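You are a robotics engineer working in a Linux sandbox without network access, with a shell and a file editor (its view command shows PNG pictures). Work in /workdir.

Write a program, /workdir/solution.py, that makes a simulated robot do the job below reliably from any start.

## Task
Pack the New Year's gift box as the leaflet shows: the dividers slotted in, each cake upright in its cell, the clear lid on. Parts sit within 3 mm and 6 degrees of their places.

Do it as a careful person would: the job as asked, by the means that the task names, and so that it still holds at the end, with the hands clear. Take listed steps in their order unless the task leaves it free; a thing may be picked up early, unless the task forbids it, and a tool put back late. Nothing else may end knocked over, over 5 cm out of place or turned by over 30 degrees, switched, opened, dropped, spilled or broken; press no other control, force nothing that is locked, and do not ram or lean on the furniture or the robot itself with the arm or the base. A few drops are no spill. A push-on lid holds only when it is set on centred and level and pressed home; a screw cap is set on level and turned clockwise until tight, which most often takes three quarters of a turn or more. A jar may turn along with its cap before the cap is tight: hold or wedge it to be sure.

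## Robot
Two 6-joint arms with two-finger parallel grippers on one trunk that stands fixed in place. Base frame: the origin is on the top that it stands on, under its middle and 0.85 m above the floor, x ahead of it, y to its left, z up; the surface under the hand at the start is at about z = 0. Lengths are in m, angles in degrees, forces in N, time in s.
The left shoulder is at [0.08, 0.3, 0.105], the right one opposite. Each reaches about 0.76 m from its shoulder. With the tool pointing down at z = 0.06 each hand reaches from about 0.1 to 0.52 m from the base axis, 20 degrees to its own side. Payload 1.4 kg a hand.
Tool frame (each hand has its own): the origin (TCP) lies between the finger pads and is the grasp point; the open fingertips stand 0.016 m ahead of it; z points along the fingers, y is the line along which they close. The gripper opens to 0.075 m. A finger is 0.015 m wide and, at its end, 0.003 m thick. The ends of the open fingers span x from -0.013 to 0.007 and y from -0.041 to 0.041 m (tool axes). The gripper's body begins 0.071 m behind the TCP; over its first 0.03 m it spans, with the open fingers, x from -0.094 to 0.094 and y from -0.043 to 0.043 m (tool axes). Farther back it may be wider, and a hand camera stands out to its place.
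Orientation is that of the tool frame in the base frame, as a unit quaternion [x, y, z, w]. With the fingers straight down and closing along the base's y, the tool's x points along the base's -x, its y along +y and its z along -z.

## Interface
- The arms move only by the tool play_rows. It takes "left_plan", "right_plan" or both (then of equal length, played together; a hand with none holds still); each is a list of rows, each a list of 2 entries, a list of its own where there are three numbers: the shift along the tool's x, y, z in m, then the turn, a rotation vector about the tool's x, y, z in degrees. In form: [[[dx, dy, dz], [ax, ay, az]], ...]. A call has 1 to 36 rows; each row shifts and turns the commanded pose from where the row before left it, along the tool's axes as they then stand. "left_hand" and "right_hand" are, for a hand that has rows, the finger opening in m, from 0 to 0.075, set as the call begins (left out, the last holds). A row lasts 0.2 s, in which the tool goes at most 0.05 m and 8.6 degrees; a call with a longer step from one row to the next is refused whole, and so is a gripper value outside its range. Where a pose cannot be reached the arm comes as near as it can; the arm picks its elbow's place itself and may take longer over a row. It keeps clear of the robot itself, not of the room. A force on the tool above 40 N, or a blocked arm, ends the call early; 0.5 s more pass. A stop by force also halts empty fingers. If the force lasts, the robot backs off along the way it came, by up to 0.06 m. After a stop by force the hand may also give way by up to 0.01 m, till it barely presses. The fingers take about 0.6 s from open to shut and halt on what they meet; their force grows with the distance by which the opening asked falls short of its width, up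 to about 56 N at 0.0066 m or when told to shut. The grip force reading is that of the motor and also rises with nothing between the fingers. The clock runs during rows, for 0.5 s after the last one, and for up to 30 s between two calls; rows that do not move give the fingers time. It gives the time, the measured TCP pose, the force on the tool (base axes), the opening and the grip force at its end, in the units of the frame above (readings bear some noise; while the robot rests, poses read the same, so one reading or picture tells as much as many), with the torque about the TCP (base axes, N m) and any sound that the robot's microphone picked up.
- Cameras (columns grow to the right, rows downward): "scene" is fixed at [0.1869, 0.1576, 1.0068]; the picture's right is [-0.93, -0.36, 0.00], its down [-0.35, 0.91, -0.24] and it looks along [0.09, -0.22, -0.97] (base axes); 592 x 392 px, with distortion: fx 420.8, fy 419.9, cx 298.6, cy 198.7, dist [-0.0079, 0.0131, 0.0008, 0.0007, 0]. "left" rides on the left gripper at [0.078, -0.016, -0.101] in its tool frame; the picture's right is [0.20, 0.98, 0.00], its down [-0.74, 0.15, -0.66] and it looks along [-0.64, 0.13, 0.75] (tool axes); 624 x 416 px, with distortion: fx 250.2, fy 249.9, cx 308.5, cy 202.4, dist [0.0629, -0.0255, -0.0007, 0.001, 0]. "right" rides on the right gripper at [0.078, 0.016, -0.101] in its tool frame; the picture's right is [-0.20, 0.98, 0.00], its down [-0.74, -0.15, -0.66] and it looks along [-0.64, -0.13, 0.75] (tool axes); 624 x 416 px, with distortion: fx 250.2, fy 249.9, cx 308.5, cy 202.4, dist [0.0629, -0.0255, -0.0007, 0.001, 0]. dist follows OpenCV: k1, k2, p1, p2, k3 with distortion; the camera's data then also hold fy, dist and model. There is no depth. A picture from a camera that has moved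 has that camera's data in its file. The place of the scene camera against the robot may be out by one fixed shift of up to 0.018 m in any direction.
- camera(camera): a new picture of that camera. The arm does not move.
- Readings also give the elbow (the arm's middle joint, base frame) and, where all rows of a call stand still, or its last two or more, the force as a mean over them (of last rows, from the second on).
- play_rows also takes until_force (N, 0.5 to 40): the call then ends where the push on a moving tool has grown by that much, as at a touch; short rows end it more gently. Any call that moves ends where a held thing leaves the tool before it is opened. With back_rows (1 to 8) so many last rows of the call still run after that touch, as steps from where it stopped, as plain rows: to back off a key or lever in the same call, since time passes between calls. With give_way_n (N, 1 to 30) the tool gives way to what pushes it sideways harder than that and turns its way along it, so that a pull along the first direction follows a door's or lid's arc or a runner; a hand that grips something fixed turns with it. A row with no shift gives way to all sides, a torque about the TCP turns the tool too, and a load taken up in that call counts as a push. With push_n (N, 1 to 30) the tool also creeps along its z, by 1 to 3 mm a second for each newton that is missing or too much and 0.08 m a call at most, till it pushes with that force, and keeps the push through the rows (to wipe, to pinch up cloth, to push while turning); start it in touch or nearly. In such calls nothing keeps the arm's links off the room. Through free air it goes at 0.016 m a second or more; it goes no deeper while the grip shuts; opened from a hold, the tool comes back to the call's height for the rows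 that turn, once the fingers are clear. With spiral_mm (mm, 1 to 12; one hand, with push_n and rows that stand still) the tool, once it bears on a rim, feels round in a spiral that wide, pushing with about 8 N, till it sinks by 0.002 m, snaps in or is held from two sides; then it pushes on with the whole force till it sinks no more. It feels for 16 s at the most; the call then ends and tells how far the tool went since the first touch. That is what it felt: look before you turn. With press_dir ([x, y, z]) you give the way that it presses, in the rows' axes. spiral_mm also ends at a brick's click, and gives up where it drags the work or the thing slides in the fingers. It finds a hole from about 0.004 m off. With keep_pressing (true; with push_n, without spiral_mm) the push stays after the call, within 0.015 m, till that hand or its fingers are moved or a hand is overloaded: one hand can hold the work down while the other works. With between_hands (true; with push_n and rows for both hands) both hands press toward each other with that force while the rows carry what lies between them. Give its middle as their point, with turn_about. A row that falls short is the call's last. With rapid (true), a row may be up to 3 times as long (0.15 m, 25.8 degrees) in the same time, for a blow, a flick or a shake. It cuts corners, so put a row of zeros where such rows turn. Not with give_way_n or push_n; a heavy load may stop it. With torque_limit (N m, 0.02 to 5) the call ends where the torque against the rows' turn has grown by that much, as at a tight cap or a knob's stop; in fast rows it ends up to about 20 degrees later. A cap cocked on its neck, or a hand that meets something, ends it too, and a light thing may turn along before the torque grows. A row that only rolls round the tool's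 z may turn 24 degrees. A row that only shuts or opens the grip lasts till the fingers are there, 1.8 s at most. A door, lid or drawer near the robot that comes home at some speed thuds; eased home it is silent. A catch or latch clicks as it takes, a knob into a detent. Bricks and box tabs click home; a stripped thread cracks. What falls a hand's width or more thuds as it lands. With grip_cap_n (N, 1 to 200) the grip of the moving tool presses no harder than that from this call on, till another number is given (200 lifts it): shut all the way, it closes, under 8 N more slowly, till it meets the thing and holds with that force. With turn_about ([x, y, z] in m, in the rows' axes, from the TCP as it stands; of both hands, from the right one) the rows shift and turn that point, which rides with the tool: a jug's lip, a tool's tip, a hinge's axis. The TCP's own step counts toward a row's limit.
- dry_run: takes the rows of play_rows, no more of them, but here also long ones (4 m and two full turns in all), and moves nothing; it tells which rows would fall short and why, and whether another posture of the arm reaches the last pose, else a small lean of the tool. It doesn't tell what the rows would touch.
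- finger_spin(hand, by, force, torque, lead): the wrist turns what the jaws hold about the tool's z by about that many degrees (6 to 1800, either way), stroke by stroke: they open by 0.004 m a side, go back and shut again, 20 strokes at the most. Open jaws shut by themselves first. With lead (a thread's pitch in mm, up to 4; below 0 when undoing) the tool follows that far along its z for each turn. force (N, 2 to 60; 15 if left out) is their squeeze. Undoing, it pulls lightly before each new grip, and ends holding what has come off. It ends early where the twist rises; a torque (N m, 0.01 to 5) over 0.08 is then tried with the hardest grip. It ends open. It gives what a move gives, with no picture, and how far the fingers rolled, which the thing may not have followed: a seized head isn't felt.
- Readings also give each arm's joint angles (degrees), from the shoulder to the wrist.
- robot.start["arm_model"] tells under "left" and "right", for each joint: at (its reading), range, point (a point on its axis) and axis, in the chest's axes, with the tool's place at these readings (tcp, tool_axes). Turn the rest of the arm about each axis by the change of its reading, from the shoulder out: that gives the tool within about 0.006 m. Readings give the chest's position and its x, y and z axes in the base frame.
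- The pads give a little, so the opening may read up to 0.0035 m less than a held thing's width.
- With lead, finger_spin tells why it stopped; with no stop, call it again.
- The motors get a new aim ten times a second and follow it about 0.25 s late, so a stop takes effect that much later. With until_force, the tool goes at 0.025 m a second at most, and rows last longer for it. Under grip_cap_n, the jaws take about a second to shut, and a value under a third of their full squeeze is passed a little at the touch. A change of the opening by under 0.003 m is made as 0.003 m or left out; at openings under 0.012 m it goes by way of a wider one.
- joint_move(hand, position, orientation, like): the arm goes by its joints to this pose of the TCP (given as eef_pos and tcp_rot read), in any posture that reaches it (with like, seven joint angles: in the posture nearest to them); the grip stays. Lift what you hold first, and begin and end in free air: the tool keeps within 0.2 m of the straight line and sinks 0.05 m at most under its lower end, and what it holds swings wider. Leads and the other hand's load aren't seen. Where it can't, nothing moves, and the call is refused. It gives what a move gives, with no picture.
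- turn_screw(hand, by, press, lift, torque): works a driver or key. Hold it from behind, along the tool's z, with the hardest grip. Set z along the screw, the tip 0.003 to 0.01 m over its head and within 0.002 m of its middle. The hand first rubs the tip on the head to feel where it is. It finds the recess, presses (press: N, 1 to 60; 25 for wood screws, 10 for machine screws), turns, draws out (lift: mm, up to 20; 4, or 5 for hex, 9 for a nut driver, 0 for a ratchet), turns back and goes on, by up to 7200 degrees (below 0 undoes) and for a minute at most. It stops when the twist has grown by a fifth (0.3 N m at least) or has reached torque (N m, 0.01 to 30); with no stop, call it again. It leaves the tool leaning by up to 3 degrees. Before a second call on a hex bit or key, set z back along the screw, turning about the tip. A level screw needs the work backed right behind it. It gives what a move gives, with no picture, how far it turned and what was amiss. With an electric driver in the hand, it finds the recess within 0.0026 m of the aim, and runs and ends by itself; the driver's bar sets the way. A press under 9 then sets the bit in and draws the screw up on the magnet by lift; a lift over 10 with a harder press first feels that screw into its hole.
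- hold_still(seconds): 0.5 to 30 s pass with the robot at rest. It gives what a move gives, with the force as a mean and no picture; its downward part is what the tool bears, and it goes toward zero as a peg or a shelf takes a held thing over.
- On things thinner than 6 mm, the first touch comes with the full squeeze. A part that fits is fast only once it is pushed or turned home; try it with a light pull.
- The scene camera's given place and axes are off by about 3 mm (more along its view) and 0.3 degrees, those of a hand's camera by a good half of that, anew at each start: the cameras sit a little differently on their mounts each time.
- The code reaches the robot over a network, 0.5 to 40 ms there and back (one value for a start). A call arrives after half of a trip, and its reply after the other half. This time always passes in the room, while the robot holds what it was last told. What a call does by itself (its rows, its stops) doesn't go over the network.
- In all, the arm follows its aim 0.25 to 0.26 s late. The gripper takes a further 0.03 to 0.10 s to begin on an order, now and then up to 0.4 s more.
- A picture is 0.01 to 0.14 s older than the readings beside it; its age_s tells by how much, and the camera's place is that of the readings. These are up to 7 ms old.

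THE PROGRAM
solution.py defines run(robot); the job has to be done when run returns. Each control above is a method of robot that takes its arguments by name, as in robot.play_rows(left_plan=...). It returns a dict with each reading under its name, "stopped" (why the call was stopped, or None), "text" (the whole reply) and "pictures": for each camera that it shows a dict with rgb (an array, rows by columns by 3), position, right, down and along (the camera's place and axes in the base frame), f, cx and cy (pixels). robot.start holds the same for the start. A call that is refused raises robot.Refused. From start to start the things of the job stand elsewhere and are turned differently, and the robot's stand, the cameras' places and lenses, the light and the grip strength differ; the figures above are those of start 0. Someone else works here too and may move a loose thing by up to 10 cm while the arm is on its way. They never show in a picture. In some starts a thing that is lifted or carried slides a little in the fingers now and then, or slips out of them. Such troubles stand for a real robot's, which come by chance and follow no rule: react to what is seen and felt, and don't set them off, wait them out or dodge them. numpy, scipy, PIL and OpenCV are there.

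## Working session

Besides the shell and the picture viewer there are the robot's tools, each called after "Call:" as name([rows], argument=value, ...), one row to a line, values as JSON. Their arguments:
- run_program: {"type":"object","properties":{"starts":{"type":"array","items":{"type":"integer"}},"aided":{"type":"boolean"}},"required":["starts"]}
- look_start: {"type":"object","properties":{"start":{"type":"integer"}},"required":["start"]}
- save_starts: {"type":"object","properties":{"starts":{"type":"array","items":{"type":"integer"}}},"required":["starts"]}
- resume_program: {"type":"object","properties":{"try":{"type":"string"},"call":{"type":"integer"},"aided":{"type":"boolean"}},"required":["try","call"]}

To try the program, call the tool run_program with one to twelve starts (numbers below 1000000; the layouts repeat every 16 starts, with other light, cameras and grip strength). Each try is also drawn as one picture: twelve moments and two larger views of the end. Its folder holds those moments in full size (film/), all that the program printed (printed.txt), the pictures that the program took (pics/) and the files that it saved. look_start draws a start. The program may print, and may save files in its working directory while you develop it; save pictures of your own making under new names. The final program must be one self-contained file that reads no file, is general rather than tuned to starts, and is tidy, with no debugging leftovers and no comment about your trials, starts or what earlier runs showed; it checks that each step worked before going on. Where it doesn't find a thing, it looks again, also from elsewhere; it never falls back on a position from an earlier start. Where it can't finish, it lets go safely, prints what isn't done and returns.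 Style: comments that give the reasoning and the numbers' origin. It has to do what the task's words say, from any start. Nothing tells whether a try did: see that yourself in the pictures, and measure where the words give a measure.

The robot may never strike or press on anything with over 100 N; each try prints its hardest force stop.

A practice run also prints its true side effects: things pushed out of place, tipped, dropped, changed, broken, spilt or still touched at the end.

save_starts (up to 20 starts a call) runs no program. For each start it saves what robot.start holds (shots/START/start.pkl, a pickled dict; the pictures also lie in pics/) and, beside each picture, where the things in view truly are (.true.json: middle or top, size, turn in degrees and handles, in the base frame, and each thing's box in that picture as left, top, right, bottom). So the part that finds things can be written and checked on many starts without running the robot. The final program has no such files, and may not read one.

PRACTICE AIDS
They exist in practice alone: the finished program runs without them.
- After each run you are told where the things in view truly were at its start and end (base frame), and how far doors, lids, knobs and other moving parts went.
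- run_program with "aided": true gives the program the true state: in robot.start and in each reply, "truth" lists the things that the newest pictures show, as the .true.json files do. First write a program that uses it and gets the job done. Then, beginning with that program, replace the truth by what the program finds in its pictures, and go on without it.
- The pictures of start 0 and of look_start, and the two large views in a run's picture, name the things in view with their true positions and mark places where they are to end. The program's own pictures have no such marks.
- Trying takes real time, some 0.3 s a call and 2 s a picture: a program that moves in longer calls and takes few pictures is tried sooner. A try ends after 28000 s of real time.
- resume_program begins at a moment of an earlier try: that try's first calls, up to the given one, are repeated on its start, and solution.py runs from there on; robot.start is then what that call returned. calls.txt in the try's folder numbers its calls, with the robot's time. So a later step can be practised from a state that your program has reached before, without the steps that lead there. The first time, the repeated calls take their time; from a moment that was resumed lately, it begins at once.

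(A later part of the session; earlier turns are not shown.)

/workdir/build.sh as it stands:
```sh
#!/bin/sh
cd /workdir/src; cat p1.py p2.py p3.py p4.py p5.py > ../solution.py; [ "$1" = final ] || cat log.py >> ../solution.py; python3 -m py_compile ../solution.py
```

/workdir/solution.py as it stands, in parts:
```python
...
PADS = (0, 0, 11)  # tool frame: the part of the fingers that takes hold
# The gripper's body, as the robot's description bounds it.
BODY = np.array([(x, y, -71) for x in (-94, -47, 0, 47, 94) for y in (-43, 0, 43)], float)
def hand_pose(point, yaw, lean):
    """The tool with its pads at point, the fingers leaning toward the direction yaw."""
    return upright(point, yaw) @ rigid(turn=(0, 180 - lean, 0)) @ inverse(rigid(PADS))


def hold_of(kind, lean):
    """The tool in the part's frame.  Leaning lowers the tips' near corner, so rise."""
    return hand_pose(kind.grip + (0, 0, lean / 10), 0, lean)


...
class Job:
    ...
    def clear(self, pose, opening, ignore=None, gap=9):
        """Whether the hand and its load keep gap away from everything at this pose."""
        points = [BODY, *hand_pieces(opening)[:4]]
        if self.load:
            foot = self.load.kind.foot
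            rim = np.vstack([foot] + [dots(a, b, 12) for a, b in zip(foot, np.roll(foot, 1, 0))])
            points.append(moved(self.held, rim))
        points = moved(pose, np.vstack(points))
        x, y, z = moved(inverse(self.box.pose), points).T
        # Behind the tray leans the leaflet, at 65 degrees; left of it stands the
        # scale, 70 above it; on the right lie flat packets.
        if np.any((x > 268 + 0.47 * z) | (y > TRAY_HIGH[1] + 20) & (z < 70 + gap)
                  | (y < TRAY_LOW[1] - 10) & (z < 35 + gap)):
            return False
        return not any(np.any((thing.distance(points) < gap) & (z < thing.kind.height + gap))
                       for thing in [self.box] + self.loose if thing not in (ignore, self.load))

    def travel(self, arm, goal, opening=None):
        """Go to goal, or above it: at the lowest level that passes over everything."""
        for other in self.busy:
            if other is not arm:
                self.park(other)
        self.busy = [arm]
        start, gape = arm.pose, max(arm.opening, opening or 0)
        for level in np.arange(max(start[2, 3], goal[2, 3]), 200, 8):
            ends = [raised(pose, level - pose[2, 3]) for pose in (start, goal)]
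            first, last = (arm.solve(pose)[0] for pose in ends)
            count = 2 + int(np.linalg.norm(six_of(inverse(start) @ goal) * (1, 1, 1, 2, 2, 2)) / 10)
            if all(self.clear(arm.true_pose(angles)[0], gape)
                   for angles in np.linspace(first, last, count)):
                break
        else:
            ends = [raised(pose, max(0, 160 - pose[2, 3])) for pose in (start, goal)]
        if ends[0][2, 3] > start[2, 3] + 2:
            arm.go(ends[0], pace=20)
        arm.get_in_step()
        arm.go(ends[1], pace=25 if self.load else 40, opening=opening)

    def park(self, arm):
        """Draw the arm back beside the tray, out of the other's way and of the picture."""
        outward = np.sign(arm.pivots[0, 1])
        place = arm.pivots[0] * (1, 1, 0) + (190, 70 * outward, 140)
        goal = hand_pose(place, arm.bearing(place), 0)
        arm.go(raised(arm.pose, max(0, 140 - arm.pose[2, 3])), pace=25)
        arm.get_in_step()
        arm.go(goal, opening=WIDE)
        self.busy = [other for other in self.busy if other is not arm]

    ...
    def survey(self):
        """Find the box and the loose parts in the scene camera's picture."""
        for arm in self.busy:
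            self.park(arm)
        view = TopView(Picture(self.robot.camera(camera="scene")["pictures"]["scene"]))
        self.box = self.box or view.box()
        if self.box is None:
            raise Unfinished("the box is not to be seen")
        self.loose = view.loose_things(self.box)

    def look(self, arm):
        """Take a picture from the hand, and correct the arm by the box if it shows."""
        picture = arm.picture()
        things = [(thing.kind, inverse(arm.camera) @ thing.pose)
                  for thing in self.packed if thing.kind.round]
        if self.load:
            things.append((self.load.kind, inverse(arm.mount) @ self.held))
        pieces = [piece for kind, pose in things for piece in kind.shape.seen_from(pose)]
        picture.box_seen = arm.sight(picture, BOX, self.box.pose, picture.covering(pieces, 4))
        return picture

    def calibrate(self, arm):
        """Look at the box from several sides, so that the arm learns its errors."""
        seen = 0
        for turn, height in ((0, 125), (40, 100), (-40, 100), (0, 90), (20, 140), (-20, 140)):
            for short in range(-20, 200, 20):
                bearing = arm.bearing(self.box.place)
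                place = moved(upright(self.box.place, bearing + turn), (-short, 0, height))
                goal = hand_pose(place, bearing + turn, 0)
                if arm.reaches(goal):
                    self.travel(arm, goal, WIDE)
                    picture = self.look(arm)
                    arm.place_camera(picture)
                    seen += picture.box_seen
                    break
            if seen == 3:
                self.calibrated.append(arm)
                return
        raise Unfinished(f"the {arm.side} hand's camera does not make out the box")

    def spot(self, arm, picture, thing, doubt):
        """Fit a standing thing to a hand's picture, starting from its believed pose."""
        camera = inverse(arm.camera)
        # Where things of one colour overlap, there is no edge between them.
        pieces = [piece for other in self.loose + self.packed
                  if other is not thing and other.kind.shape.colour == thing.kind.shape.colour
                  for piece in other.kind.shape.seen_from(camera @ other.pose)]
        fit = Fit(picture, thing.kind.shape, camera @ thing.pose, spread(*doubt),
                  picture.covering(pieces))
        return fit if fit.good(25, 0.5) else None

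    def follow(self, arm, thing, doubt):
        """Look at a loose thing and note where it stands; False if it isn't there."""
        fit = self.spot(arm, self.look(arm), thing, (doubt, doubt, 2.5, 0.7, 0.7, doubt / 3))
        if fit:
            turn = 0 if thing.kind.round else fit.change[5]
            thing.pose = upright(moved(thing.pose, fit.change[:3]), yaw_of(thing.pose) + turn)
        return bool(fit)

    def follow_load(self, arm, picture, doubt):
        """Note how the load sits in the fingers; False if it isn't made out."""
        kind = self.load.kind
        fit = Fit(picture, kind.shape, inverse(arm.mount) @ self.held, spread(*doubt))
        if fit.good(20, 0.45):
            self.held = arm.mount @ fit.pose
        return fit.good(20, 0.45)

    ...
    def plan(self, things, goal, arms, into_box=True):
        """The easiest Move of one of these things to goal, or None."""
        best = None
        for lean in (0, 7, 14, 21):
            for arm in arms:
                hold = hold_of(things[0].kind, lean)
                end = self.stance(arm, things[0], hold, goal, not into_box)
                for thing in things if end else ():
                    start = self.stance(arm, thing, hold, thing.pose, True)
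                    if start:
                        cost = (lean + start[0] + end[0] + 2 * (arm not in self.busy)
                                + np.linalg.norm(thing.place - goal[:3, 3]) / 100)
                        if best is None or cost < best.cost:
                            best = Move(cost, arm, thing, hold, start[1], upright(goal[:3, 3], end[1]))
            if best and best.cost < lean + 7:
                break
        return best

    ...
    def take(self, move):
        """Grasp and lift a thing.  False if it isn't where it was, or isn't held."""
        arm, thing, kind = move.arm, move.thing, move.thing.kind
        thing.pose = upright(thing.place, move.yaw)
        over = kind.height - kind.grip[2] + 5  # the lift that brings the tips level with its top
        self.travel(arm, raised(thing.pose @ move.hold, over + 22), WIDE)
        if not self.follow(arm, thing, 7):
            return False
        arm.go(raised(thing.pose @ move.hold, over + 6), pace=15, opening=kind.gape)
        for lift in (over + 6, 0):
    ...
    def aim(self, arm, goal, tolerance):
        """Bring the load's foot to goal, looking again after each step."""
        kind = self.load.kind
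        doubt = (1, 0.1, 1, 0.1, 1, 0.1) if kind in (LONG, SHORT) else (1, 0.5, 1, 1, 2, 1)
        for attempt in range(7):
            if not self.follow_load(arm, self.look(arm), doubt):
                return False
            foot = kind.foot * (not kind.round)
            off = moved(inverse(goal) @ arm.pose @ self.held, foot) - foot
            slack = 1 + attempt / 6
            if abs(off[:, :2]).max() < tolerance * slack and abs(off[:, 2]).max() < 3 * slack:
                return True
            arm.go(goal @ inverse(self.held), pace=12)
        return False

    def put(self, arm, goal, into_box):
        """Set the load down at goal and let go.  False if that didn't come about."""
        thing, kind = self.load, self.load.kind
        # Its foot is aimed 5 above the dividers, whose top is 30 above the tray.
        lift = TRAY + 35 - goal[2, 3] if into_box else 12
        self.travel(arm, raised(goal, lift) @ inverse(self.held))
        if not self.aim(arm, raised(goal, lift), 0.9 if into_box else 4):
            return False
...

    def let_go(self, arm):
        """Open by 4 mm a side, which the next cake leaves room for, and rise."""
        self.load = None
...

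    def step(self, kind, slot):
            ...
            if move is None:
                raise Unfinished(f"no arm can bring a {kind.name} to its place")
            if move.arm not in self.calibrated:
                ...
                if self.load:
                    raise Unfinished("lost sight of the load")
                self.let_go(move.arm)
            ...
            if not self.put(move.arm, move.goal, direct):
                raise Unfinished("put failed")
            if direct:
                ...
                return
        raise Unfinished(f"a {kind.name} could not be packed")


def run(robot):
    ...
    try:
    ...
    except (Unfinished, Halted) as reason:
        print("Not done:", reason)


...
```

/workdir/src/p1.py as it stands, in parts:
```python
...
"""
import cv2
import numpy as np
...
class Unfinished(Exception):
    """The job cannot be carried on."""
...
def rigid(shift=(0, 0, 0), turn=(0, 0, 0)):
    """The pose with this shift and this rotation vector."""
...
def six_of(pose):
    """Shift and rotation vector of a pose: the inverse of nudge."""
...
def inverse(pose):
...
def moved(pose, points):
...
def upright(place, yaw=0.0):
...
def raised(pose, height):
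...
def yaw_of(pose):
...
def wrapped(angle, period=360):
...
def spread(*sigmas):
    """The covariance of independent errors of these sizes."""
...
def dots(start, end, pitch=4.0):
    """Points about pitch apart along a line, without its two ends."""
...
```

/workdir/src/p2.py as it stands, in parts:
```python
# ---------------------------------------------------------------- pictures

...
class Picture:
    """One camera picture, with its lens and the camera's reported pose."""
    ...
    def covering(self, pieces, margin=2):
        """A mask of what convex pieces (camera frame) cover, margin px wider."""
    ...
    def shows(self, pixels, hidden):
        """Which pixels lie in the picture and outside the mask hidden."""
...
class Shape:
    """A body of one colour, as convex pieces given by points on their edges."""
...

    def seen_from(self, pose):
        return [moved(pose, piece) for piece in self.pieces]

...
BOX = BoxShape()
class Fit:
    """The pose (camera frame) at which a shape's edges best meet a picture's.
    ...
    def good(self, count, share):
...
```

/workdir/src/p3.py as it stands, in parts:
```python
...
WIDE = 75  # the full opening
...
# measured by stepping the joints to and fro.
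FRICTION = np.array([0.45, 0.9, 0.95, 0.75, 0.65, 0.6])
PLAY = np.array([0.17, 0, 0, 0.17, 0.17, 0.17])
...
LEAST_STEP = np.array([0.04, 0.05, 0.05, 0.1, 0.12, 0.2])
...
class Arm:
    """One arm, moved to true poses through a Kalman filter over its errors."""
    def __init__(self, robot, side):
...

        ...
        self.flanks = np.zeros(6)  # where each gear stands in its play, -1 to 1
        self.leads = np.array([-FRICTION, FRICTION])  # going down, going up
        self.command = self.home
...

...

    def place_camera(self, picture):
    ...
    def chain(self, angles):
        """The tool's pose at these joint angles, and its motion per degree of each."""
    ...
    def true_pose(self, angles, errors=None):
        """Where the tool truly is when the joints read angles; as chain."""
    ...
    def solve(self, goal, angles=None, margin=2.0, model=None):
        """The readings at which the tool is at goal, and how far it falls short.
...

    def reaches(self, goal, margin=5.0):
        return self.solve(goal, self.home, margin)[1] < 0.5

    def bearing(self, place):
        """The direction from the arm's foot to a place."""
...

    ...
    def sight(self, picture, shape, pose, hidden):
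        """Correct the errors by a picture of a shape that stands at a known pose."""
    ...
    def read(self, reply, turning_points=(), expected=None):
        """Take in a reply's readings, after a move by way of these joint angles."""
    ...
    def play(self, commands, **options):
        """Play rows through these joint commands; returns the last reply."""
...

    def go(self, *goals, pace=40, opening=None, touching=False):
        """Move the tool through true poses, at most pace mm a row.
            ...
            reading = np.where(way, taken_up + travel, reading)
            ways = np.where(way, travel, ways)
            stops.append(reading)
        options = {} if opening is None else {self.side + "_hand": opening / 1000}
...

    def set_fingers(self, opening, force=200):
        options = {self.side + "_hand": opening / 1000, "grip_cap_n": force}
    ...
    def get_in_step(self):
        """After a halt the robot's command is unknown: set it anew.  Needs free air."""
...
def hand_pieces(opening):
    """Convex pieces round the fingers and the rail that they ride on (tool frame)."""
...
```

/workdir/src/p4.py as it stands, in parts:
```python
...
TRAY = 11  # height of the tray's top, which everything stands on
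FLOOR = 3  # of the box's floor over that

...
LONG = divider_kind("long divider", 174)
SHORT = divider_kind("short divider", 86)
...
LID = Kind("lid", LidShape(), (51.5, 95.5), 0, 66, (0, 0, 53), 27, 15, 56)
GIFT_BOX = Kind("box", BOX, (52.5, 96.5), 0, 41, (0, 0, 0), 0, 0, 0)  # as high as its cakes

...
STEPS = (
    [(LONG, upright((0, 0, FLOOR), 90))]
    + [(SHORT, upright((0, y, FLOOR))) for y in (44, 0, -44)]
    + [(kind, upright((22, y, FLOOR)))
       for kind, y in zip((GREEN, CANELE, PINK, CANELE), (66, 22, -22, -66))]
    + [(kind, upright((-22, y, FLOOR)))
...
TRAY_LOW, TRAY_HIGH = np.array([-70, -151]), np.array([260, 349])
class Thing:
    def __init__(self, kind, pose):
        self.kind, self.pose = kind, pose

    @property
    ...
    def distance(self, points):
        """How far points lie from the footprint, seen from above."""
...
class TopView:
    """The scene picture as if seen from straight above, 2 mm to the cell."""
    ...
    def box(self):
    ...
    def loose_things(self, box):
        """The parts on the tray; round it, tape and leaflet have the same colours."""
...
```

```bash
cd /workdir && python3 - <<'E'
import re
p=open('src/p3.py').read()
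a=p.index('    def go(self, *goals'); b=p.index('    def set_fingers')
p=p[:a]+'''    def turn_joints(self, aims, pace=40, opening=None, touching=False):
        """Turn the joints through these angles, the tool at most pace mm a row.

        Each leg is straight in the joints, so each joint turns one way and its
        friction and play can be taken up, in a row of its own, before it starts.
        A joint that is to stay gets no lead: then friction holds it against
        the 0.8 mm or so by which the robot's aim scatters.
        """
        commands, stops = [self.command], []
        at, reading, ways = self.angles, self.angles, np.zeros(6)
        for aim in aims:
            travel = np.where(abs(aim - at) < LEAST_STEP, 0, aim - at)
            way = np.sign(travel)
            taken_up = at + PLAY * abs(way) * (way - self.flanks)
            ready, done = (angles + self.lead(way, angles) for angles in (taken_up, taken_up + travel))
            if abs(ready - commands[-1]).max() > 0.3:
                commands.append(ready)
            leg = six_of(inverse(self.chain(at)[0]) @ self.chain(at + travel)[0])
            length = max(np.linalg.norm(leg[:3]), 5.5 * np.linalg.norm(leg[3:]))
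            count = 1 + int(1.5 * length / pace)  # the eased leg's top speed is 1.5 its mean
            for share in np.arange(1, count + 1) / count:
                commands.append(ready + (done - ready) * share ** 2 * (3 - 2 * share))
            at = at + travel
            reading = np.where(way, taken_up + travel, reading)
            ways = np.where(way, travel, ways)
            stops.append(reading)
        options = {} if opening is None else {self.side + "_hand": opening / 1000}
        commands = np.clip(commands[1:] + commands[-1:], *(self.limits + [[0.2], [-0.2]]))
        self.read(self.play(commands, **options), stops[:-1], reading)
        if not touching:
            # Friction differs from robot to robot.
            surprise = self.command - self.angles - self.lead(way, self.angles)
            for row, slid in zip(self.leads, (travel < -0.5, travel > 0.5)):
                row[slid] += 0.12 * surprise[slid].clip(-0.6, 0.6)

    def lead(self, way, angles):
        """How far the command must lead joints that turn this way (-1, 0 or 1)."""
        down, up = self.leads
        # The shoulder's friction grows with its load: a sixth per 100 mm of reach.
        wrist = moved(self.chain(angles)[0], (0, 0, -200))
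        load = 1 + (np.linalg.norm(wrist[:2] - self.pivots[0, :2]) - 300) / 600
        return (up + down) / 2 + way * (up - down) / 2 * (1, load, 1, 1, 1, 1)

    def go(self, *goals, **how):
        """Move the tool through true poses."""
        aims = [self.angles]
        for goal in goals:
            aims.append(self.solve(goal, aims[-1])[0])
        self.turn_joints(aims[1:], **how)

    def trim(self, point, shift, turn, **how):
        """Shift a point that rides with the tool sideways, and turn it about the upright.

        The wrist alone does this, as it slips less than shoulder and elbow do;
        the price is a tilt of 0.3 degrees per mm.
        """
        pose, motion = self.true_pose(self.angles)
        turns = motion[3:, 3:].T
        shifts = motion[:3, 3:].T + np.radians(np.cross(turns, point - pose[:3, 3]))
        travel = np.linalg.solve(np.c_[shifts[:, :2], turns[:, 2]].T, np.r_[shift[:2], turn])
        self.turn_joints([self.angles + np.r_[0, 0, 0, travel]], **how)

'''+p[b:]
p=p.replace('''        at, reading, ways = self.angles, self.angles, np.zeros(6)
''','''        at = reading = self.angles
''').replace('''            ways = np.where(way, travel, ways)
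''','')
p=p.replace("FRICTION = np.array([0.45, 0.9, 0.95, 0.75, 0.65, 0.6])","FRICTION = np.array([0.4, 1.0, 0.9, 0.67, 0.6, 0.6])\nSAG = np.array([0, -0.12, -0.11, -0.04, 0, 0])  # the lead that the arm's weight asks for")
p=p.replace("np.array([-FRICTION, FRICTION])","np.array([SAG - FRICTION, SAG + FRICTION])")
a=p.index('    def reaches('); b=p.index('    def bearing')
p=p[:a]+'''    def elbow_bend(self, goal, margin=5.0):
        """The elbow's angle with the tool at goal (14 is straight); 0 if out of reach."""
        # Upper arm and forearm are 516 long; they end 47 beside the tool's axis, 240 back.
        wrist = moved(goal, (0, 0, -240)) - self.pivots[0] * (1, 1, 0)
        if np.hypot(np.linalg.norm(wrist[:2]), wrist[2] - self.pivots[1, 2]) > 530:
            return 0
        angles = np.r_[self.bearing(goal[:3, 3]), self.home[1:]]
        angles, short = self.solve(goal, angles, margin)
        return angles[2] if short < 0.5 else 0

'''+p[b:]
open('src/p3.py','w').write(p)

p=open('src/p2.py').read()
p=p.replace('''    def seen_from(self, pose):''','''    def squeezed(self, share):
        return Shape(self.colour, [piece * (1, share, 1) for piece in self.pieces])

    def seen_from(self, pose):''')
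open('src/p2.py','w').write(p)

p=open('src/p4.py').read()
p=p.replace("FLOOR = 3 ","FLOOR = 5 ").replace("0, 41, (0, 0, 0)","0, 43, (0, 0, 0)")
p=p.replace("        self.kind, self.pose = kind, pose\n","        self.kind, self.pose, self.shape = kind, pose, kind.shape\n")
open('src/p4.py','w').write(p)
E
cat > src/p5.py <<'E'
# ---------------------------------------------------------------- the job

PADS = (0, 0, 11)  # tool frame: the part of the fingers that takes hold
# The gripper's body, as the robot's description bounds it.
BODY = np.array([(x, y, -71) for x in (-94, -47, 0, 47, 94) for y in (-43, 0, 43)], float)
LEANS = (0, 8, 16, 24, 32, 40)


def hand_pose(point, yaw, lean):
    """The tool with its pads at point, the fingers leaning toward the direction yaw."""
    return upright(point, yaw) @ rigid(turn=(0, 180 - lean, 0)) @ inverse(rigid(PADS))


def hold_of(kind, twist, lean):
    """The tool in the part's frame.  Leaning lowers the tips' near corner, so rise."""
    return hand_pose(kind.grip + (0, 0, lean / 12), twist, lean)


class Move(NamedTuple):
    """How one arm takes a thing, at the pose start, to the pose goal."""
    cost: float
    arm: Arm
    thing: Thing
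    hold: np.ndarray
    start: np.ndarray
    goal: np.ndarray


class Job:
    def __init__(self, robot):
        self.robot = robot
        self.arms = [Arm(robot, "right"), Arm(robot, "left")]
        self.box, self.loose, self.packed = None, [], []
        self.load, self.held = None, None  # the thing in hand, and its pose in the tool frame
        self.busy, self.calibrated = list(self.arms), []

    # -- getting about

    def clear(self, pose, opening, ignore=None, gap=9):
        """Whether the hand and its load keep gap away from everything at this pose."""
        points = [BODY, *hand_pieces(opening)[:4]]
        if self.load:
            foot = self.load.kind.foot
            rim = np.vstack([foot] + [dots(a, b, 12) for a, b in zip(foot, np.roll(foot, 1, 0))])
            points.append(moved(self.held, rim))
        points = moved(pose, np.vstack(points))
        x, y, z = moved(inverse(self.box.pose), points).T
        # Behind the tray leans the leaflet, at 65 degrees; left of it stands the
        # scale, 70 above it; on the right lie flat packets.
        if np.any((x > 268 + 0.47 * z) | (y > TRAY_HIGH[1] + 20) & (z < 70 + gap)
                  | (y < TRAY_LOW[1] - 10) & (z < 35 + gap)):
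            return False
        return not any(np.any((thing.distance(points) < gap) & (z < thing.kind.height + gap))
                       for thing in [self.box] + self.loose if thing not in (ignore, self.load))

    def travel(self, arm, goal, opening=None):
        """Go to goal, or above it: at the lowest level that passes over everything."""
        for other in self.busy:
            if other is not arm:
                self.park(other)
        self.busy = [arm]
        start, gape = arm.pose, max(arm.opening, opening or 0)
        count = 2 + int(np.linalg.norm(six_of(inverse(start) @ goal) * (1, 1, 1, 2, 2, 2)) / 10)
        for level in np.arange(min(start[2, 3], goal[2, 3]), 170, 6):
            ends = [raised(pose, max(0, level - pose[2, 3])) for pose in (start, goal)]
            first, last = (arm.solve(pose)[0] for pose in ends)
            if all(self.clear(arm.true_pose(angles)[0], gape)
                   for angles in np.linspace(first, last, count)):
                break
        if ends[0][2, 3] > start[2, 3] + 2:
            arm.go(ends[0], pace=20)
        arm.get_in_step()
        arm.go(ends[1], pace=25 if self.load else 40, opening=opening)

    def park(self, arm):
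        """Draw the arm back beside the tray, out of the other's way and of the picture."""
        outward = np.sign(arm.pivots[0, 1])
        place = arm.pivots[0] * (1, 1, 0) + (190, 70 * outward, 140)
        goal = hand_pose(place, arm.bearing(place), 0)
        if np.linalg.norm(arm.pose[:3, 3] - goal[:3, 3]) > 30:
            if arm.pose[2, 3] < 110:
                arm.go(raised(arm.pose, 115 - arm.pose[2, 3]), pace=25)
            arm.get_in_step()
            arm.go(goal, opening=WIDE)
        self.busy = [other for other in self.busy if other is not arm]

    # -- looking

    def survey(self):
        """Find the box and the loose parts in the scene camera's picture."""
        for arm in self.busy:
            self.park(arm)
        view = TopView(Picture(self.robot.camera(camera="scene")["pictures"]["scene"]))
        self.box = self.box or view.box()
        if self.box is None:
            raise Unfinished("the box is not to be seen")
        self.loose = view.loose_things(self.box)

    def look(self, arm):
        """Take a picture from the hand, and correct the arm by the box if it shows."""
        picture = arm.picture()
        things = [(thing.shape, inverse(arm.camera) @ thing.pose)
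                  for thing in self.packed if thing.kind.round]
        if self.load:
            things.append((self.load.shape, inverse(arm.mount) @ self.held))
        pieces = [piece for shape, pose in things for piece in shape.seen_from(pose)]
        picture.box_seen = arm.sight(picture, BOX, self.box.pose, picture.covering(pieces, 4))
        return picture

    def calibrate(self, arm):
        """Look at the box from several sides, so that the arm learns its errors."""
        seen = 0
        for turn, height in ((0, 125), (40, 100), (-40, 100), (0, 90), (20, 140), (-20, 140)):
            for short in range(-20, 200, 20):
                bearing = arm.bearing(self.box.place)
                place = moved(upright(self.box.place, bearing + turn), (-short, 0, height))
                goal = hand_pose(place, bearing + turn, 0)
                if arm.elbow_bend(goal):
                    self.travel(arm, goal, WIDE)
                    picture = self.look(arm)
                    arm.place_camera(picture)
                    seen += picture.box_seen
                    break
            if seen == 3:
                self.calibrated.append(arm)
                return
        raise Unfinished(f"the {arm.side} hand's camera does not make out the box")

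    def spot(self, arm, picture, thing, doubt):
        """Fit a standing thing to a hand's picture, starting from its believed pose."""
        camera = inverse(arm.camera)
        # Where things of one colour overlap, there is no edge between them.
        pieces = [piece for other in self.loose + self.packed
                  if other is not thing and other.shape.colour == thing.shape.colour
                  for piece in other.shape.seen_from(camera @ other.pose)]
        fit = Fit(picture, thing.shape, camera @ thing.pose, spread(*doubt),
                  picture.covering(pieces))
        return fit if fit.good(25, 0.5) else None

    def follow(self, arm, thing, doubt):
        """Look at a loose thing and note where it stands; False if it isn't there."""
        fit = self.spot(arm, self.look(arm), thing, (doubt, doubt, 2.5, 0.7, 0.7, doubt / 3))
        if fit:
            turn = 0 if thing.kind.round else fit.change[5]
            thing.pose = upright(moved(thing.pose, fit.change[:3]), yaw_of(thing.pose) + turn)
        return bool(fit)

    def follow_load(self, arm, picture, doubt):
        """Note how the load sits in the fingers; False if it isn't made out."""
        fit = Fit(picture, self.load.shape, inverse(arm.mount) @ self.held, spread(*doubt))
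        if fit.good(20, 0.45):
            self.held = arm.mount @ fit.pose
        return fit.good(20, 0.45)

    # -- planning

    def stance(self, arm, thing, hold, pose, in_box):
        """The easiest way to hold a thing at pose's place: (cost, its pose), or None.

        The robot's aim scatters the more in the joints, the straighter the elbow
        is, so a straight elbow costs; over the box twice as much as elsewhere.
        """
        bearing = arm.bearing(pose[:3, 3]) - yaw_of(hold) - 180
        if thing.kind.round:
            yaws = bearing + np.array([0, 25, -25, 50, -50, 75, -75])
        else:
            yaws = yaw_of(pose) + np.array([0, 180])
        for turn, yaw in sorted((abs(wrapped(yaw - bearing)), yaw) for yaw in yaws):
            turned = upright(pose[:3, 3], yaw)
            if in_box or self.clear(turned @ hold, thing.kind.gape, thing, 4):
                bend = arm.elbow_bend(turned @ hold)
                if bend and arm.elbow_bend(raised(turned @ hold, 45), 3) > 30:
                    return turn / 20 + (1 + in_box) * (max(0, 80 - bend) / 10) ** 2, turned
                if thing.kind.round:
                    break
        return None

    def plan(self, things, goal, in_box):
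        """The easiest Move of one of these things to goal, or None."""
        kind, moves = things[0].kind, []
        twists = (0, 20, -20, 40, -40, 60, -60) if kind is LID else (0,)
        for arm, twist, lean in product(self.arms, twists, LEANS):
            hold = hold_of(kind, twist, lean)
            end = self.stance(arm, things[0], hold, goal, in_box)
            for thing in things if end else ():
                start = self.stance(arm, thing, hold, thing.pose, False)
                if start:
                    cost = (start[0] + end[0] + (lean / 14) ** 2 + (arm not in self.busy)
                            + np.linalg.norm(thing.place - goal[:3, 3]) / 200)
                    moves.append(Move(cost, arm, thing, hold, start[1], end[1]))
        return min(moves, key=lambda move: move.cost, default=None)

    def free_places(self, kind):
        """Bare places on the tray for a kind of thing, those between the arms first."""
        (x0, y0), (x1, y1) = TRAY_LOW + 45, TRAY_HIGH - 45
        places = moved(self.box.pose, np.mgrid[x0:x1:15, y0:y1:15, :1].reshape(3, -1).T)
        room = np.min([thing.distance(places) for thing in [self.box] + self.loose], 0)
        places = places[room > 48]
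        reach = [np.linalg.norm(places[:, :2] - arm.pivots[0, :2], axis=1) for arm in self.arms]
        return places[np.argsort(np.max(reach, 0))]

    def choose(self, things, goal):
        """The next Move: to goal, or to a place from which the other arm does better."""
        best = self.plan(things, goal, True)
        least = best.cost if best else np.inf
        if least > RELAY_COST and things[0].kind.round:
            for place in self.free_places(things[0].kind)[:1]:
                between = Thing(things[0].kind, upright(place))
                first, second = self.plan(things, between.pose, False), self.plan([between], goal, True)
                if first and second and first.cost + second.cost + RELAY_COST < least:
                    return first, False
        return best, True

    # -- handling

    def take(self, move):
        """Grasp and lift a thing.  False if it isn't where it was, or isn't held."""
        arm, thing, kind = move.arm, move.thing, move.thing.kind
        thing.pose = move.start
        over = kind.height - kind.grip[2] + 5  # the lift that brings the tips level with its top
        self.travel(arm, raised(thing.pose @ move.hold, over + 22), WIDE)
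        if not self.follow(arm, thing, 7):
            return False
        arm.go(raised(thing.pose @ move.hold, over + 6), pace=15, opening=kind.gape)
        for lift in (over + 6, 0):
            for _ in range(4):
                if not self.follow(arm, thing, 2):
                    return False
                goal = raised(thing.pose @ move.hold, lift)
                pads = moved(arm.pose, PADS)
                shift = moved(goal, PADS) - pads
                turn = six_of(goal @ inverse(arm.pose))[3:]
                level = abs(shift[2]) < (4 if lift else 1.5) and abs(turn[:2]).max() < 2.5
                if level and np.linalg.norm(shift[:2]) < (3 if lift else 1.8) and abs(turn[2]) < 2:
                    break
                if level:
                    arm.trim(pads, shift, turn[2])
                else:
                    arm.go(goal, pace=10)
            if lift:
                arm.go(thing.pose @ move.hold, pace=10)
        arm.set_fingers(0, kind.force)
        if abs(arm.opening - kind.width) > 9:
            return False
        # The pads have drawn the thing into their middle plane.
        self.load, self.held = thing, inverse(arm.pose) @ thing.pose
        self.held = rigid(moved(self.held, kind.grip) * (0, -1, 0)) @ self.held
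        start = arm.pose
        arm.go(raised(start, 14), raised(start, 30), pace=10)
        if kind.round:
            thing.shape = kind.shape.squeezed((arm.opening + 2) / kind.width)
        return self.follow_load(arm, self.look(arm), (1.5, 1, 1.5, 1.5, 1.5, 1.5))

    def aim(self, arm, goal, tolerance, below, above):
        """Bring the load's foot to goal, looking again after each step."""
        kind = self.load.kind
        doubt = (1, 0.1, 1, 0.1, 1, 0.1) if kind in (LONG, SHORT) else (1, 0.5, 1, 1, 2, 1)
        for attempt in range(9):
            if not self.follow_load(arm, self.look(arm), doubt):
                return False
            pose = arm.pose @ self.held
            off = moved(inverse(goal) @ pose, kind.foot) - kind.foot
            turn = six_of(goal @ inverse(pose))[3:]
            level = -below < off[:, 2].min() and off[:, 2].max() < above and abs(turn[:2]).max() < 3.5
            miss = np.linalg.norm(off[:, :2].mean(0)) if kind.round else abs(off[:, :2]).max()
            if level and miss < tolerance * (1 + attempt / 10):
                return True
            if level and miss < 5:
                arm.trim(pose[:3, 3], goal[:3, 3] - pose[:3, 3], turn[2] * (not kind.round), touching=True)
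            else:
                arm.go(goal @ inverse(self.held), pace=12)
        return False

    def put(self, arm, goal, into_box):
        """Set the load down at goal and let go.  False if that didn't come about."""
        thing, kind = self.load, self.load.kind
        # Its foot is aimed 6 above the dividers, or the cakes.
        lift = TRAY + (49 if kind is LID else 38) - goal[2, 3] if into_box else 12
        self.travel(arm, raised(goal, lift) @ inverse(self.held))
        if not self.aim(arm, raised(goal, lift), (2 if kind.round else 1.1) if into_box else 4, 4.5, 6):
            return False
        if into_box:
            sink = 30 if kind is LID else 18
            arm.go(raised(goal, lift - sink) @ inverse(self.held), pace=6, touching=not kind.round)
            self.follow_load(arm, self.look(arm), (1, 0.1, 1, 0.1, 1, 0.1))
            if (arm.pose @ self.held)[2, 3] > goal[2, 3] + lift - sink + 5:
                return False
        if kind.round:
            arm.go(raised(goal, 1.5) @ inverse(self.held), pace=6, touching=True)
            self.aim(arm, raised(goal, 1), 1.2 if into_box else 5, 4, 2)
        else:
            arm.go(raised(goal, -3) @ inverse(self.held), pace=5, touching=True)
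            self.follow_load(arm, self.look(arm), (1, 0.1, 1, 0.1, 1, 0.1))
        thing.pose = goal
        self.let_go(arm)
        return True

    def let_go(self, arm):
        """Open by 4 mm a side, which the next cake leaves room for, and rise."""
        if self.load:
            self.load.shape = self.load.kind.shape
        self.load = None
        arm.set_fingers(max(arm.opening + 11, 14))
        start = arm.pose
        arm.go(raised(start, 15), raised(start, 30), pace=10)

    def step(self, kind, slot):
        goal = self.box.pose @ slot
        for _ in range(6):
            things = [thing for thing in self.loose if thing.kind is kind]
            if not things:
                self.survey()
                continue
            move, direct = self.choose(things, goal)
            if move is None:
                raise Unfinished(f"no arm can bring a {kind.name} to its place")
            if move.arm not in self.calibrated:
                self.calibrate(move.arm)
            try:
                if not self.take(move):
                    print("take failed", kind.name, bool(self.load))
                    if self.load:
                        raise Unfinished("lost sight of the load")
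                    self.let_go(move.arm)
                    self.survey()
                    continue
                if not self.put(move.arm, move.goal, direct):
                    raise Unfinished("put failed")
            except Halted as reason:
                print("halted", kind.name, reason)
                self.look(move.arm)
                self.let_go(move.arm)
                self.survey()
                continue
            if direct:
                self.loose.remove(move.thing)
                self.packed.append(move.thing)
                self.follow(move.arm, move.thing, 2)
                return
        raise Unfinished(f"a {kind.name} could not be packed")


RELAY_COST = 10


def run(robot):
    job = Job(robot)
    try:
        job.survey()
        for kind, slot in STEPS:
            job.step(kind, slot)
        job.survey()
    except (Unfinished, Halted) as reason:
        print("Not done:", reason)
E
sed -i 's/^import cv2$/from itertools import product\nfrom typing import NamedTuple\n\nimport cv2/' src/p1.py
cat > dev/plan.py <<'E'
from lib import *
import time
class R: pass
for i in [int(a) for a in sys.argv[1:]] or range(16):
    r=R();r.start=start(i);j=Job(r);V=TopView(Picture(r.start['pictures']['scene']));j.box=V.box();j.loose=V.loose_things(j.box);o=[];t=time.time()
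    for kind,slot in STEPS:
        goal=j.box.pose@slot
        for k in range(2):
            th=[t_ for t_ in j.loose if t_.kind is kind]
            if not th: o.append('none');break
            m,d=j.choose(th,goal)
            if not m: o.append(kind.name[:2]+':FAIL');break
            j.busy=[m.arm];lean=np.degrees(np.arccos(-m.hold[2,2]))
            o.append('%s%s:%s%.0f/%.0f/%.0f'%('' if d else '*',kind.name[:2],m.arm.side[0].upper(),lean,m.arm.elbow_bend(m.start@m.hold),m.arm.elbow_bend(m.goal@m.hold))+('t%.0f'%wrapped(yaw_of(m.hold)+180) if kind is LID else ''))
            if d: j.loose.remove(m.thing);break
            m.thing.pose=m.goal
    print(i,' '.join(o),'%.0fs'%(time.time()-t),flush=True)
E
cd dev; (python3 plan.py 0 1 2 3 4 5 6 7 > /tmp/a.txt 2>&1 &  python3 plan.py 8 9 10 11 12 13 14 15 > /tmp/b.txt 2>&1; wait); cat /tmp/a.txt /tmp/b.txt
```

```text
0 lo:R0/88/124 sh:R0/112/118 sh:R0/105/124 sh:R0/97/129 gr:R16/79/117 ca:R16/68/124 st:R8/70/122 ca:R24/71/139 ca:L16/107/69 st:R24/69/137 ca:R32/64/147 gr:R16/75/139 li:R32/65/139t40 2s
1 lo:R0/78/117 sh:R0/104/109 sh:R0/96/117 sh:R0/87/123 gr:L16/124/75 ca:L24/121/76 st:R16/76/123 ca:R32/72/142 ca:L16/117/85 st:L16/130/71 ca:L24/110/71 gr:R24/78/141 li:L32/79/82t-40 2s
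2 lo:R0/79/119 sh:R0/106/112 sh:R0/98/119 sh:R0/89/124 gr:R16/68/112 ca:R24/73/127 st:R16/76/124 ca:R32/75/143 ca:L16/118/82 st:L24/136/82 ca:L32/120/82 gr:R24/80/141 li:L32/80/78t-40 2s
3 lo:R0/76/119 sh:R0/104/111 sh:R0/96/118 sh:R0/87/123 gr:R16/68/111 ca:R24/73/126 st:R16/72/124 ca:R32/75/142 ca:L16/117/80 st:L24/131/80 ca:L32/119/80 gr:R24/77/141 li:L32/78/77t-40 2s
4 lo:R16/66/117 sh:R0/91/100 sh:R0/81/107 sh:R8/75/119 gr:L16/129/80 ca:L24/126/80 st:R24/69/123 ca:R40/76/143 ca:L8/117/75 st:L16/135/74 ca:L24/118/73 gr:R32/75/141 li:L24/73/73t-60 2s
5 lo:R16/67/117 sh:R0/90/99 sh:R0/81/107 sh:R8/75/119 gr:L8/126/73 ca:L16/122/73 st:R24/70/122 ca:L32/128/72 ca:L8/121/82 st:L16/138/80 ca:L24/122/80 gr:R32/74/141 li:L24/80/79t-60 2s
6 lo:R0/80/119 sh:R0/106/112 sh:R0/98/119 sh:R0/90/125 gr:R24/79/120 ca:R24/70/127 st:R16/78/125 ca:R32/73/143 ca:L16/117/83 st:L16/130/69 ca:L32/118/84 gr:R24/81/142 li:L32/78/81t-40 2s
7 lo:R0/75/118 sh:R0/106/110 sh:R0/103/118 sh:R0/98/124 gr:L16/125/77 ca:L24/121/78 st:R32/79/139 ca:R32/71/143 ca:L8/109/73 st:L16/130/73 ca:L24/110/73 gr:R24/81/141 li:L32/79/84t-40 2s
8 lo:R24/66/118 sh:R0/86/95 sh:R0/75/103 sh:R8/69/116 gr:L8/130/81 ca:L16/128/80 st:L24/143/80 ca:L32/133/79 ca:L0/119/77 st:R32/80/130 ca:L16/121/72 gr:R32/69/139 li:L16/78/72t-60 2s
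9 lo:R16/64/115 sh:R0/89/98 sh:R0/79/105 sh:R8/72/118 gr:L8/126/73 ca:L16/123/73 st:R24/67/121 ca:L32/128/72 ca:L8/122/82 st:L16/139/80 ca:L24/123/79 gr:R32/72/140 li:L24/81/79t-60 2s
10 lo:R16/65/117 sh:R0/91/100 sh:R0/81/107 sh:R8/74/119 gr:L16/128/78 ca:L24/126/78 st:R24/68/122 ca:R40/76/142 ca:L8/116/73 st:L16/135/72 ca:L24/118/71 gr:R32/74/141 li:L32/83/85t-60 2s
11 lo:R16/68/116 sh:R0/90/97 sh:R0/80/105 sh:R8/75/118 gr:L8/127/79 ca:L16/124/78 st:R24/71/122 ca:L32/129/78 ca:L8/121/87 st:L16/139/86 ca:L16/116/71 gr:R32/74/141 li:L24/85/83t-40 2s
12 lo:R0/87/123 sh:R0/111/116 sh:R0/104/123 sh:R0/96/128 gr:R16/73/116 ca:R24/79/131 st:R8/71/121 ca:R24/66/139 ca:L16/117/81 st:L24/135/81 ca:L32/119/81 gr:R16/74/138 li:L32/79/77t-40 2s
13 lo:R0/79/120 sh:R0/106/113 sh:R0/98/119 sh:R0/89/125 gr:R24/82/121 ca:R24/72/128 st:R16/76/125 ca:R32/74/143 ca:L16/114/79 st:L24/134/79 ca:L32/116/79 gr:R24/80/142 li:L32/74/76t-40 2s
14 lo:R24/65/117 sh:R0/83/92 sh:R8/79/107 sh:R16/73/121 gr:L8/131/85 ca:L16/128/85 st:L16/142/70 ca:L24/125/70 ca:L0/119/82 st:R32/78/128 ca:L16/120/78 gr:R32/66/138 li:L16/78/77t-60 2s
15 lo:R24/61/117 sh:R0/84/94 sh:R8/78/109 sh:R16/71/121 gr:L16/131/85 ca:L16/121/72 st:L24/142/72 ca:L32/126/72 ca:L8/119/81 st:R32/76/129 ca:L24/120/79 gr:R32/65/138 li:L24/76/79t-60 2s
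```

```bash
cd /workdir && sed -i 's/^LEANS = .*/LEANS = (0, 8, 16, 24, 32)/' src/p5.py && ./build.sh
```

```text
(no output)
```

Call:
run_program(starts=[0,1,4,8], aided=true)

```text
start 0: the program ran to its end; ended at 54 s after 40 calls; force stops 0; side effects: gb cross2 is still touched; picture: runs/007_start0/film.png
truly, at the start (base frame, m): long divider middle [0.434, -0.23, 0.025], turned -101.0 degrees; short divider middle [0.403, -0.224, 0.025], turned -101.0 degrees; short divider middle [0.371, -0.218, 0.025], turned -101.0 degrees; short divider middle [0.34, -0.211, 0.025], turned -101.0 degrees; green tea cake middle [0.278, 0.082, 0.03], turned -11.0 degrees; canele middle [0.416, 0.119, 0.03], turned -11.0 degrees; strawberry cake middle [0.476, -0.274, 0.03], turned -11.0 degrees; canele middle [0.353, 0.132, 0.03], turned -11.0 degrees; canele middle [0.404, 0.057, 0.03], turned -11.0 degrees; strawberry cake middle [0.29, 0.144, 0.03], turned -11.0 degrees; canele middle [0.341, 0.07, 0.03], turned -11.0 degrees; green tea cake middle [0.492, -0.196, 0.03], turned -11.0 degrees; gift box lid middle [0.503, 0.001, 0.044], turned -101.0 degrees; shop scale tare button middle [0.456, 0.25, 0.064], slid to -0.0 (shut 0.0, open 0.002); rusk pouch middle [0.288, -0.405, 0.011], turned -103.0 degrees; gift box middle [0.261, -0.18, 0.025], turned -101.0 degrees
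truly, at the end (base frame, m): long divider middle [0.26, -0.181, 0.04], turned -102.0 degrees; short divider middle [0.403, -0.224, 0.025], turned -101.0 degrees; short divider middle [0.371, -0.218, 0.025], turned -101.0 degrees; short divider middle [0.337, -0.212, 0.054], turned -101.0 degrees; green tea cake middle [0.278, 0.082, 0.03], turned -11.0 degrees; canele middle [0.416, 0.119, 0.03], turned -11.0 degrees; strawberry cake middle [0.476, -0.274, 0.03], turned -11.0 degrees; canele middle [0.353, 0.132, 0.03], turned -11.0 degrees; canele middle [0.404, 0.057, 0.03], turned -11.0 degrees; strawberry cake middle [0.29, 0.144, 0.03], turned -11.0 degrees; canele middle [0.341, 0.07, 0.03], turned -11.0 degrees; green tea cake middle [0.492, -0.196, 0.03], turned -11.0 degrees; gift box lid middle [0.503, 0.001, 0.044], turned -101.0 degrees; gift box middle [0.26, -0.181, 0.025], turned -101.0 degrees; gift packing tray middle [0.374, -0.101, 0.011], turned -101.0 degrees; rusk pouch middle [0.288, -0.405, 0.011], turned -103.0 degrees
truly, parts that move: shop scale tare button slides from 0 (shut) to 2 (open) mm: -0 at the start, -0 to -0 on the way, -0 at the end
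take failed short divider True
Not done: lost sight of the load

start 1: the program ran to its end; ended at 95 s after 69 calls; force stops 0; side effects: gb cross1 is still touched; picture: runs/007_start1/film.png
truly, at the start (base frame, m): long divider middle [0.441, -0.178, 0.025], turned -96.0 degrees; short divider middle [0.409, -0.175, 0.025], turned -96.0 degrees; short divider middle [0.377, -0.171, 0.025], turned -96.0 degrees; short divider middle [0.345, -0.168, 0.025], turned -96.0 degrees; green tea cake middle [0.257, 0.119, 0.03], turned -6.0 degrees; canele middle [0.391, 0.168, 0.03], turned -6.0 degrees; strawberry cake middle [0.487, -0.218, 0.03], turned -6.0 degrees; canele middle [0.327, 0.175, 0.03], turned -6.0 degrees; canele middle [0.384, 0.105, 0.03], turned -6.0 degrees; strawberry cake middle [0.263, 0.181, 0.03], turned -6.0 degrees; canele middle [0.321, 0.112, 0.03], turned -6.0 degrees; green tea cake middle [0.495, -0.139, 0.03], turned -6.0 degrees; gift box lid middle [0.488, 0.058, 0.044], turned -96.0 degrees; shop scale tare button middle [0.418, 0.302, 0.064], slid to -0.0 (shut 0.0, open 0.002); rusk pouch middle [0.311, -0.366, 0.011], turned -98.0 degrees; shop scale middle [0.568, 0.346, 0.21], turned -96.0 degrees
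truly, at the end (base frame, m): long divider middle [0.263, -0.144, 0.03], turned -96.0 degrees; short divider middle [0.409, -0.175, 0.025], turned -96.0 degrees; short divider middle [0.265, -0.141, 0.079], turned 175.0 degrees; short divider middle [0.267, -0.101, 0.03], turned 174.0 degrees; green tea cake middle [0.257, 0.119, 0.03], turned -6.0 degrees; canele middle [0.391, 0.168, 0.03], turned -6.0 degrees; strawberry cake middle [0.487, -0.218, 0.03], turned -6.0 degrees; canele middle [0.327, 0.175, 0.03], turned -6.0 degrees; canele middle [0.384, 0.105, 0.03], turned -6.0 degrees; strawberry cake middle [0.263, 0.181, 0.03], turned -6.0 degrees; canele middle [0.321, 0.112, 0.03], turned -6.0 degrees; green tea cake middle [0.495, -0.139, 0.03], turned -6.0 degrees; gift box lid middle [0.488, 0.058, 0.044], turned -96.0 degrees; gift box middle [0.263, -0.144, 0.025], turned -96.0 degrees; gift packing tray middle [0.369, -0.055, 0.011], turned -96.0 degrees; shop scale tare button middle [0.418, 0.302, 0.064], slid to -0.0 (shut 0.0, open 0.002)
truly, parts that move: shop scale tare button slides from 0 (shut) to 2 (open) mm: -0 at the start, -0 to -0 on the way, -0 at the end
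Not done: put failed

start 4: the program ran to its end; ended at 56 s after 44 calls; force stops 0; side effects: gb cross2 is still touched; picture: runs/007_start4/film.png
truly, at the start (base frame, m): long divider middle [0.476, -0.107, 0.025], turned -87.0 degrees; short divider middle [0.444, -0.108, 0.025], turned -87.0 degrees; short divider middle [0.412, -0.11, 0.025], turned -87.0 degrees; short divider middle [0.38, -0.112, 0.025], turned -87.0 degrees; green tea cake middle [0.247, 0.157, 0.03], turned 3.0 degrees; canele middle [0.371, 0.227, 0.03], turned 3.0 degrees; strawberry cake middle [0.528, -0.139, 0.03], turned 3.0 degrees; canele middle [0.307, 0.223, 0.03], turned 3.0 degrees; canele middle [0.375, 0.164, 0.03], turned 3.0 degrees; strawberry cake middle [0.243, 0.22, 0.03], turned 3.0 degrees; canele middle [0.311, 0.161, 0.03], turned 3.0 degrees; green tea cake middle [0.523, -0.059, 0.03], turned 3.0 degrees; gift box lid middle [0.484, 0.134, 0.044], turned -87.0 degrees; shop scale tare button middle [0.377, 0.364, 0.064], slid to -0.0 (shut 0.0, open 0.002); rusk pouch middle [0.378, -0.313, 0.011], turned -89.0 degrees; rusk pouch middle [0.384, -0.427, 0.011], turned -84.0 degrees
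truly, at the end (base frame, m): long divider middle [0.294, -0.102, 0.03], turned -87.0 degrees; short divider middle [0.444, -0.108, 0.025], turned -87.0 degrees; short divider middle [0.412, -0.11, 0.025], turned -87.0 degrees; short divider middle [0.377, -0.113, 0.053], turned -87.0 degrees; green tea cake middle [0.247, 0.157, 0.03], turned 3.0 degrees; canele middle [0.371, 0.227, 0.03], turned 3.0 degrees; strawberry cake middle [0.528, -0.139, 0.03], turned 3.0 degrees; canele middle [0.307, 0.223, 0.03], turned 3.0 degrees; canele middle [0.375, 0.164, 0.03], turned 3.0 degrees; strawberry cake middle [0.243, 0.22, 0.03], turned 3.0 degrees; canele middle [0.311, 0.161, 0.03], turned 3.0 degrees; green tea cake middle [0.523, -0.059, 0.03], turned 3.0 degrees; gift box lid middle [0.484, 0.134, 0.044], turned -87.0 degrees; gift box middle [0.294, -0.102, 0.025], turned -87.0 degrees; gift packing tray middle [0.386, 0.003, 0.011], turned -87.0 degrees; shop scale tare button middle [0.377, 0.364, 0.064], slid to -0.0 (shut 0.0, open 0.002)
truly, parts that move: shop scale tare button slides from 0 (shut) to 2 (open) mm: -0 at the start, -0 to -0 on the way, -0 at the end
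take failed short divider True
Not done: lost sight of the load

start 8: the program ran to its end; ended at 57 s after 42 calls; force stops 0; side effects: gb cross2 is still touched; picture: runs/007_start8/film.png
truly, at the start (base frame, m): long divider middle [0.48, -0.06, 0.025], turned -83.0 degrees; short divider middle [0.448, -0.064, 0.025], turned -83.0 degrees; short divider middle [0.417, -0.068, 0.025], turned -83.0 degrees; short divider middle [0.385, -0.072, 0.025], turned -83.0 degrees; green tea cake middle [0.234, 0.188, 0.03], turned 7.0 degrees; canele middle [0.354, 0.266, 0.03], turned 7.0 degrees; strawberry cake middle [0.534, -0.089, 0.03], turned 7.0 degrees; canele middle [0.29, 0.258, 0.03], turned 7.0 degrees; canele middle [0.361, 0.203, 0.03], turned 7.0 degrees; strawberry cake middle [0.226, 0.25, 0.03], turned 7.0 degrees; canele middle [0.298, 0.196, 0.03], turned 7.0 degrees; green tea cake middle [0.524, -0.009, 0.03], turned 7.0 degrees; gift box lid middle [0.473, 0.181, 0.044], turned -83.0 degrees; rusk pouch middle [0.396, -0.272, 0.011], turned -85.0 degrees; shop scale tare button middle [0.35, 0.403, 0.064], slid to -0.0 (shut 0.0, open 0.002); rusk pouch middle [0.41, -0.386, 0.011], turned -80.0 degrees
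truly, at the end (base frame, m): long divider middle [0.299, -0.066, 0.03], turned -83.0 degrees; short divider middle [0.449, -0.064, 0.025], turned -83.0 degrees; short divider middle [0.417, -0.068, 0.025], turned -83.0 degrees; short divider middle [0.382, -0.074, 0.053], turned -83.0 degrees; green tea cake middle [0.234, 0.188, 0.03], turned 7.0 degrees; canele middle [0.354, 0.266, 0.03], turned 7.0 degrees; strawberry cake middle [0.534, -0.089, 0.03], turned 7.0 degrees; canele middle [0.29, 0.258, 0.03], turned 7.0 degrees; canele middle [0.361, 0.203, 0.03], turned 7.0 degrees; strawberry cake middle [0.227, 0.25, 0.03], turned 7.0 degrees; canele middle [0.298, 0.196, 0.03], turned 7.0 degrees; green tea cake middle [0.524, -0.009, 0.03], turned 7.0 degrees; gift box lid middle [0.473, 0.181, 0.044], turned -83.0 degrees; gift box middle [0.299, -0.066, 0.025], turned -83.0 degrees; shop scale tare button middle [0.35, 0.403, 0.064], slid to -0.0 (shut 0.0, open 0.002); gift packing tray middle [0.383, 0.044, 0.011], turned -83.0 degrees
truly, parts that move: shop scale tare button slides from 0 (shut) to 2 (open) mm: -0 at the start, -0 to -0 on the way, -0 at the end
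take failed short divider True
Not done: lost sight of the load
```

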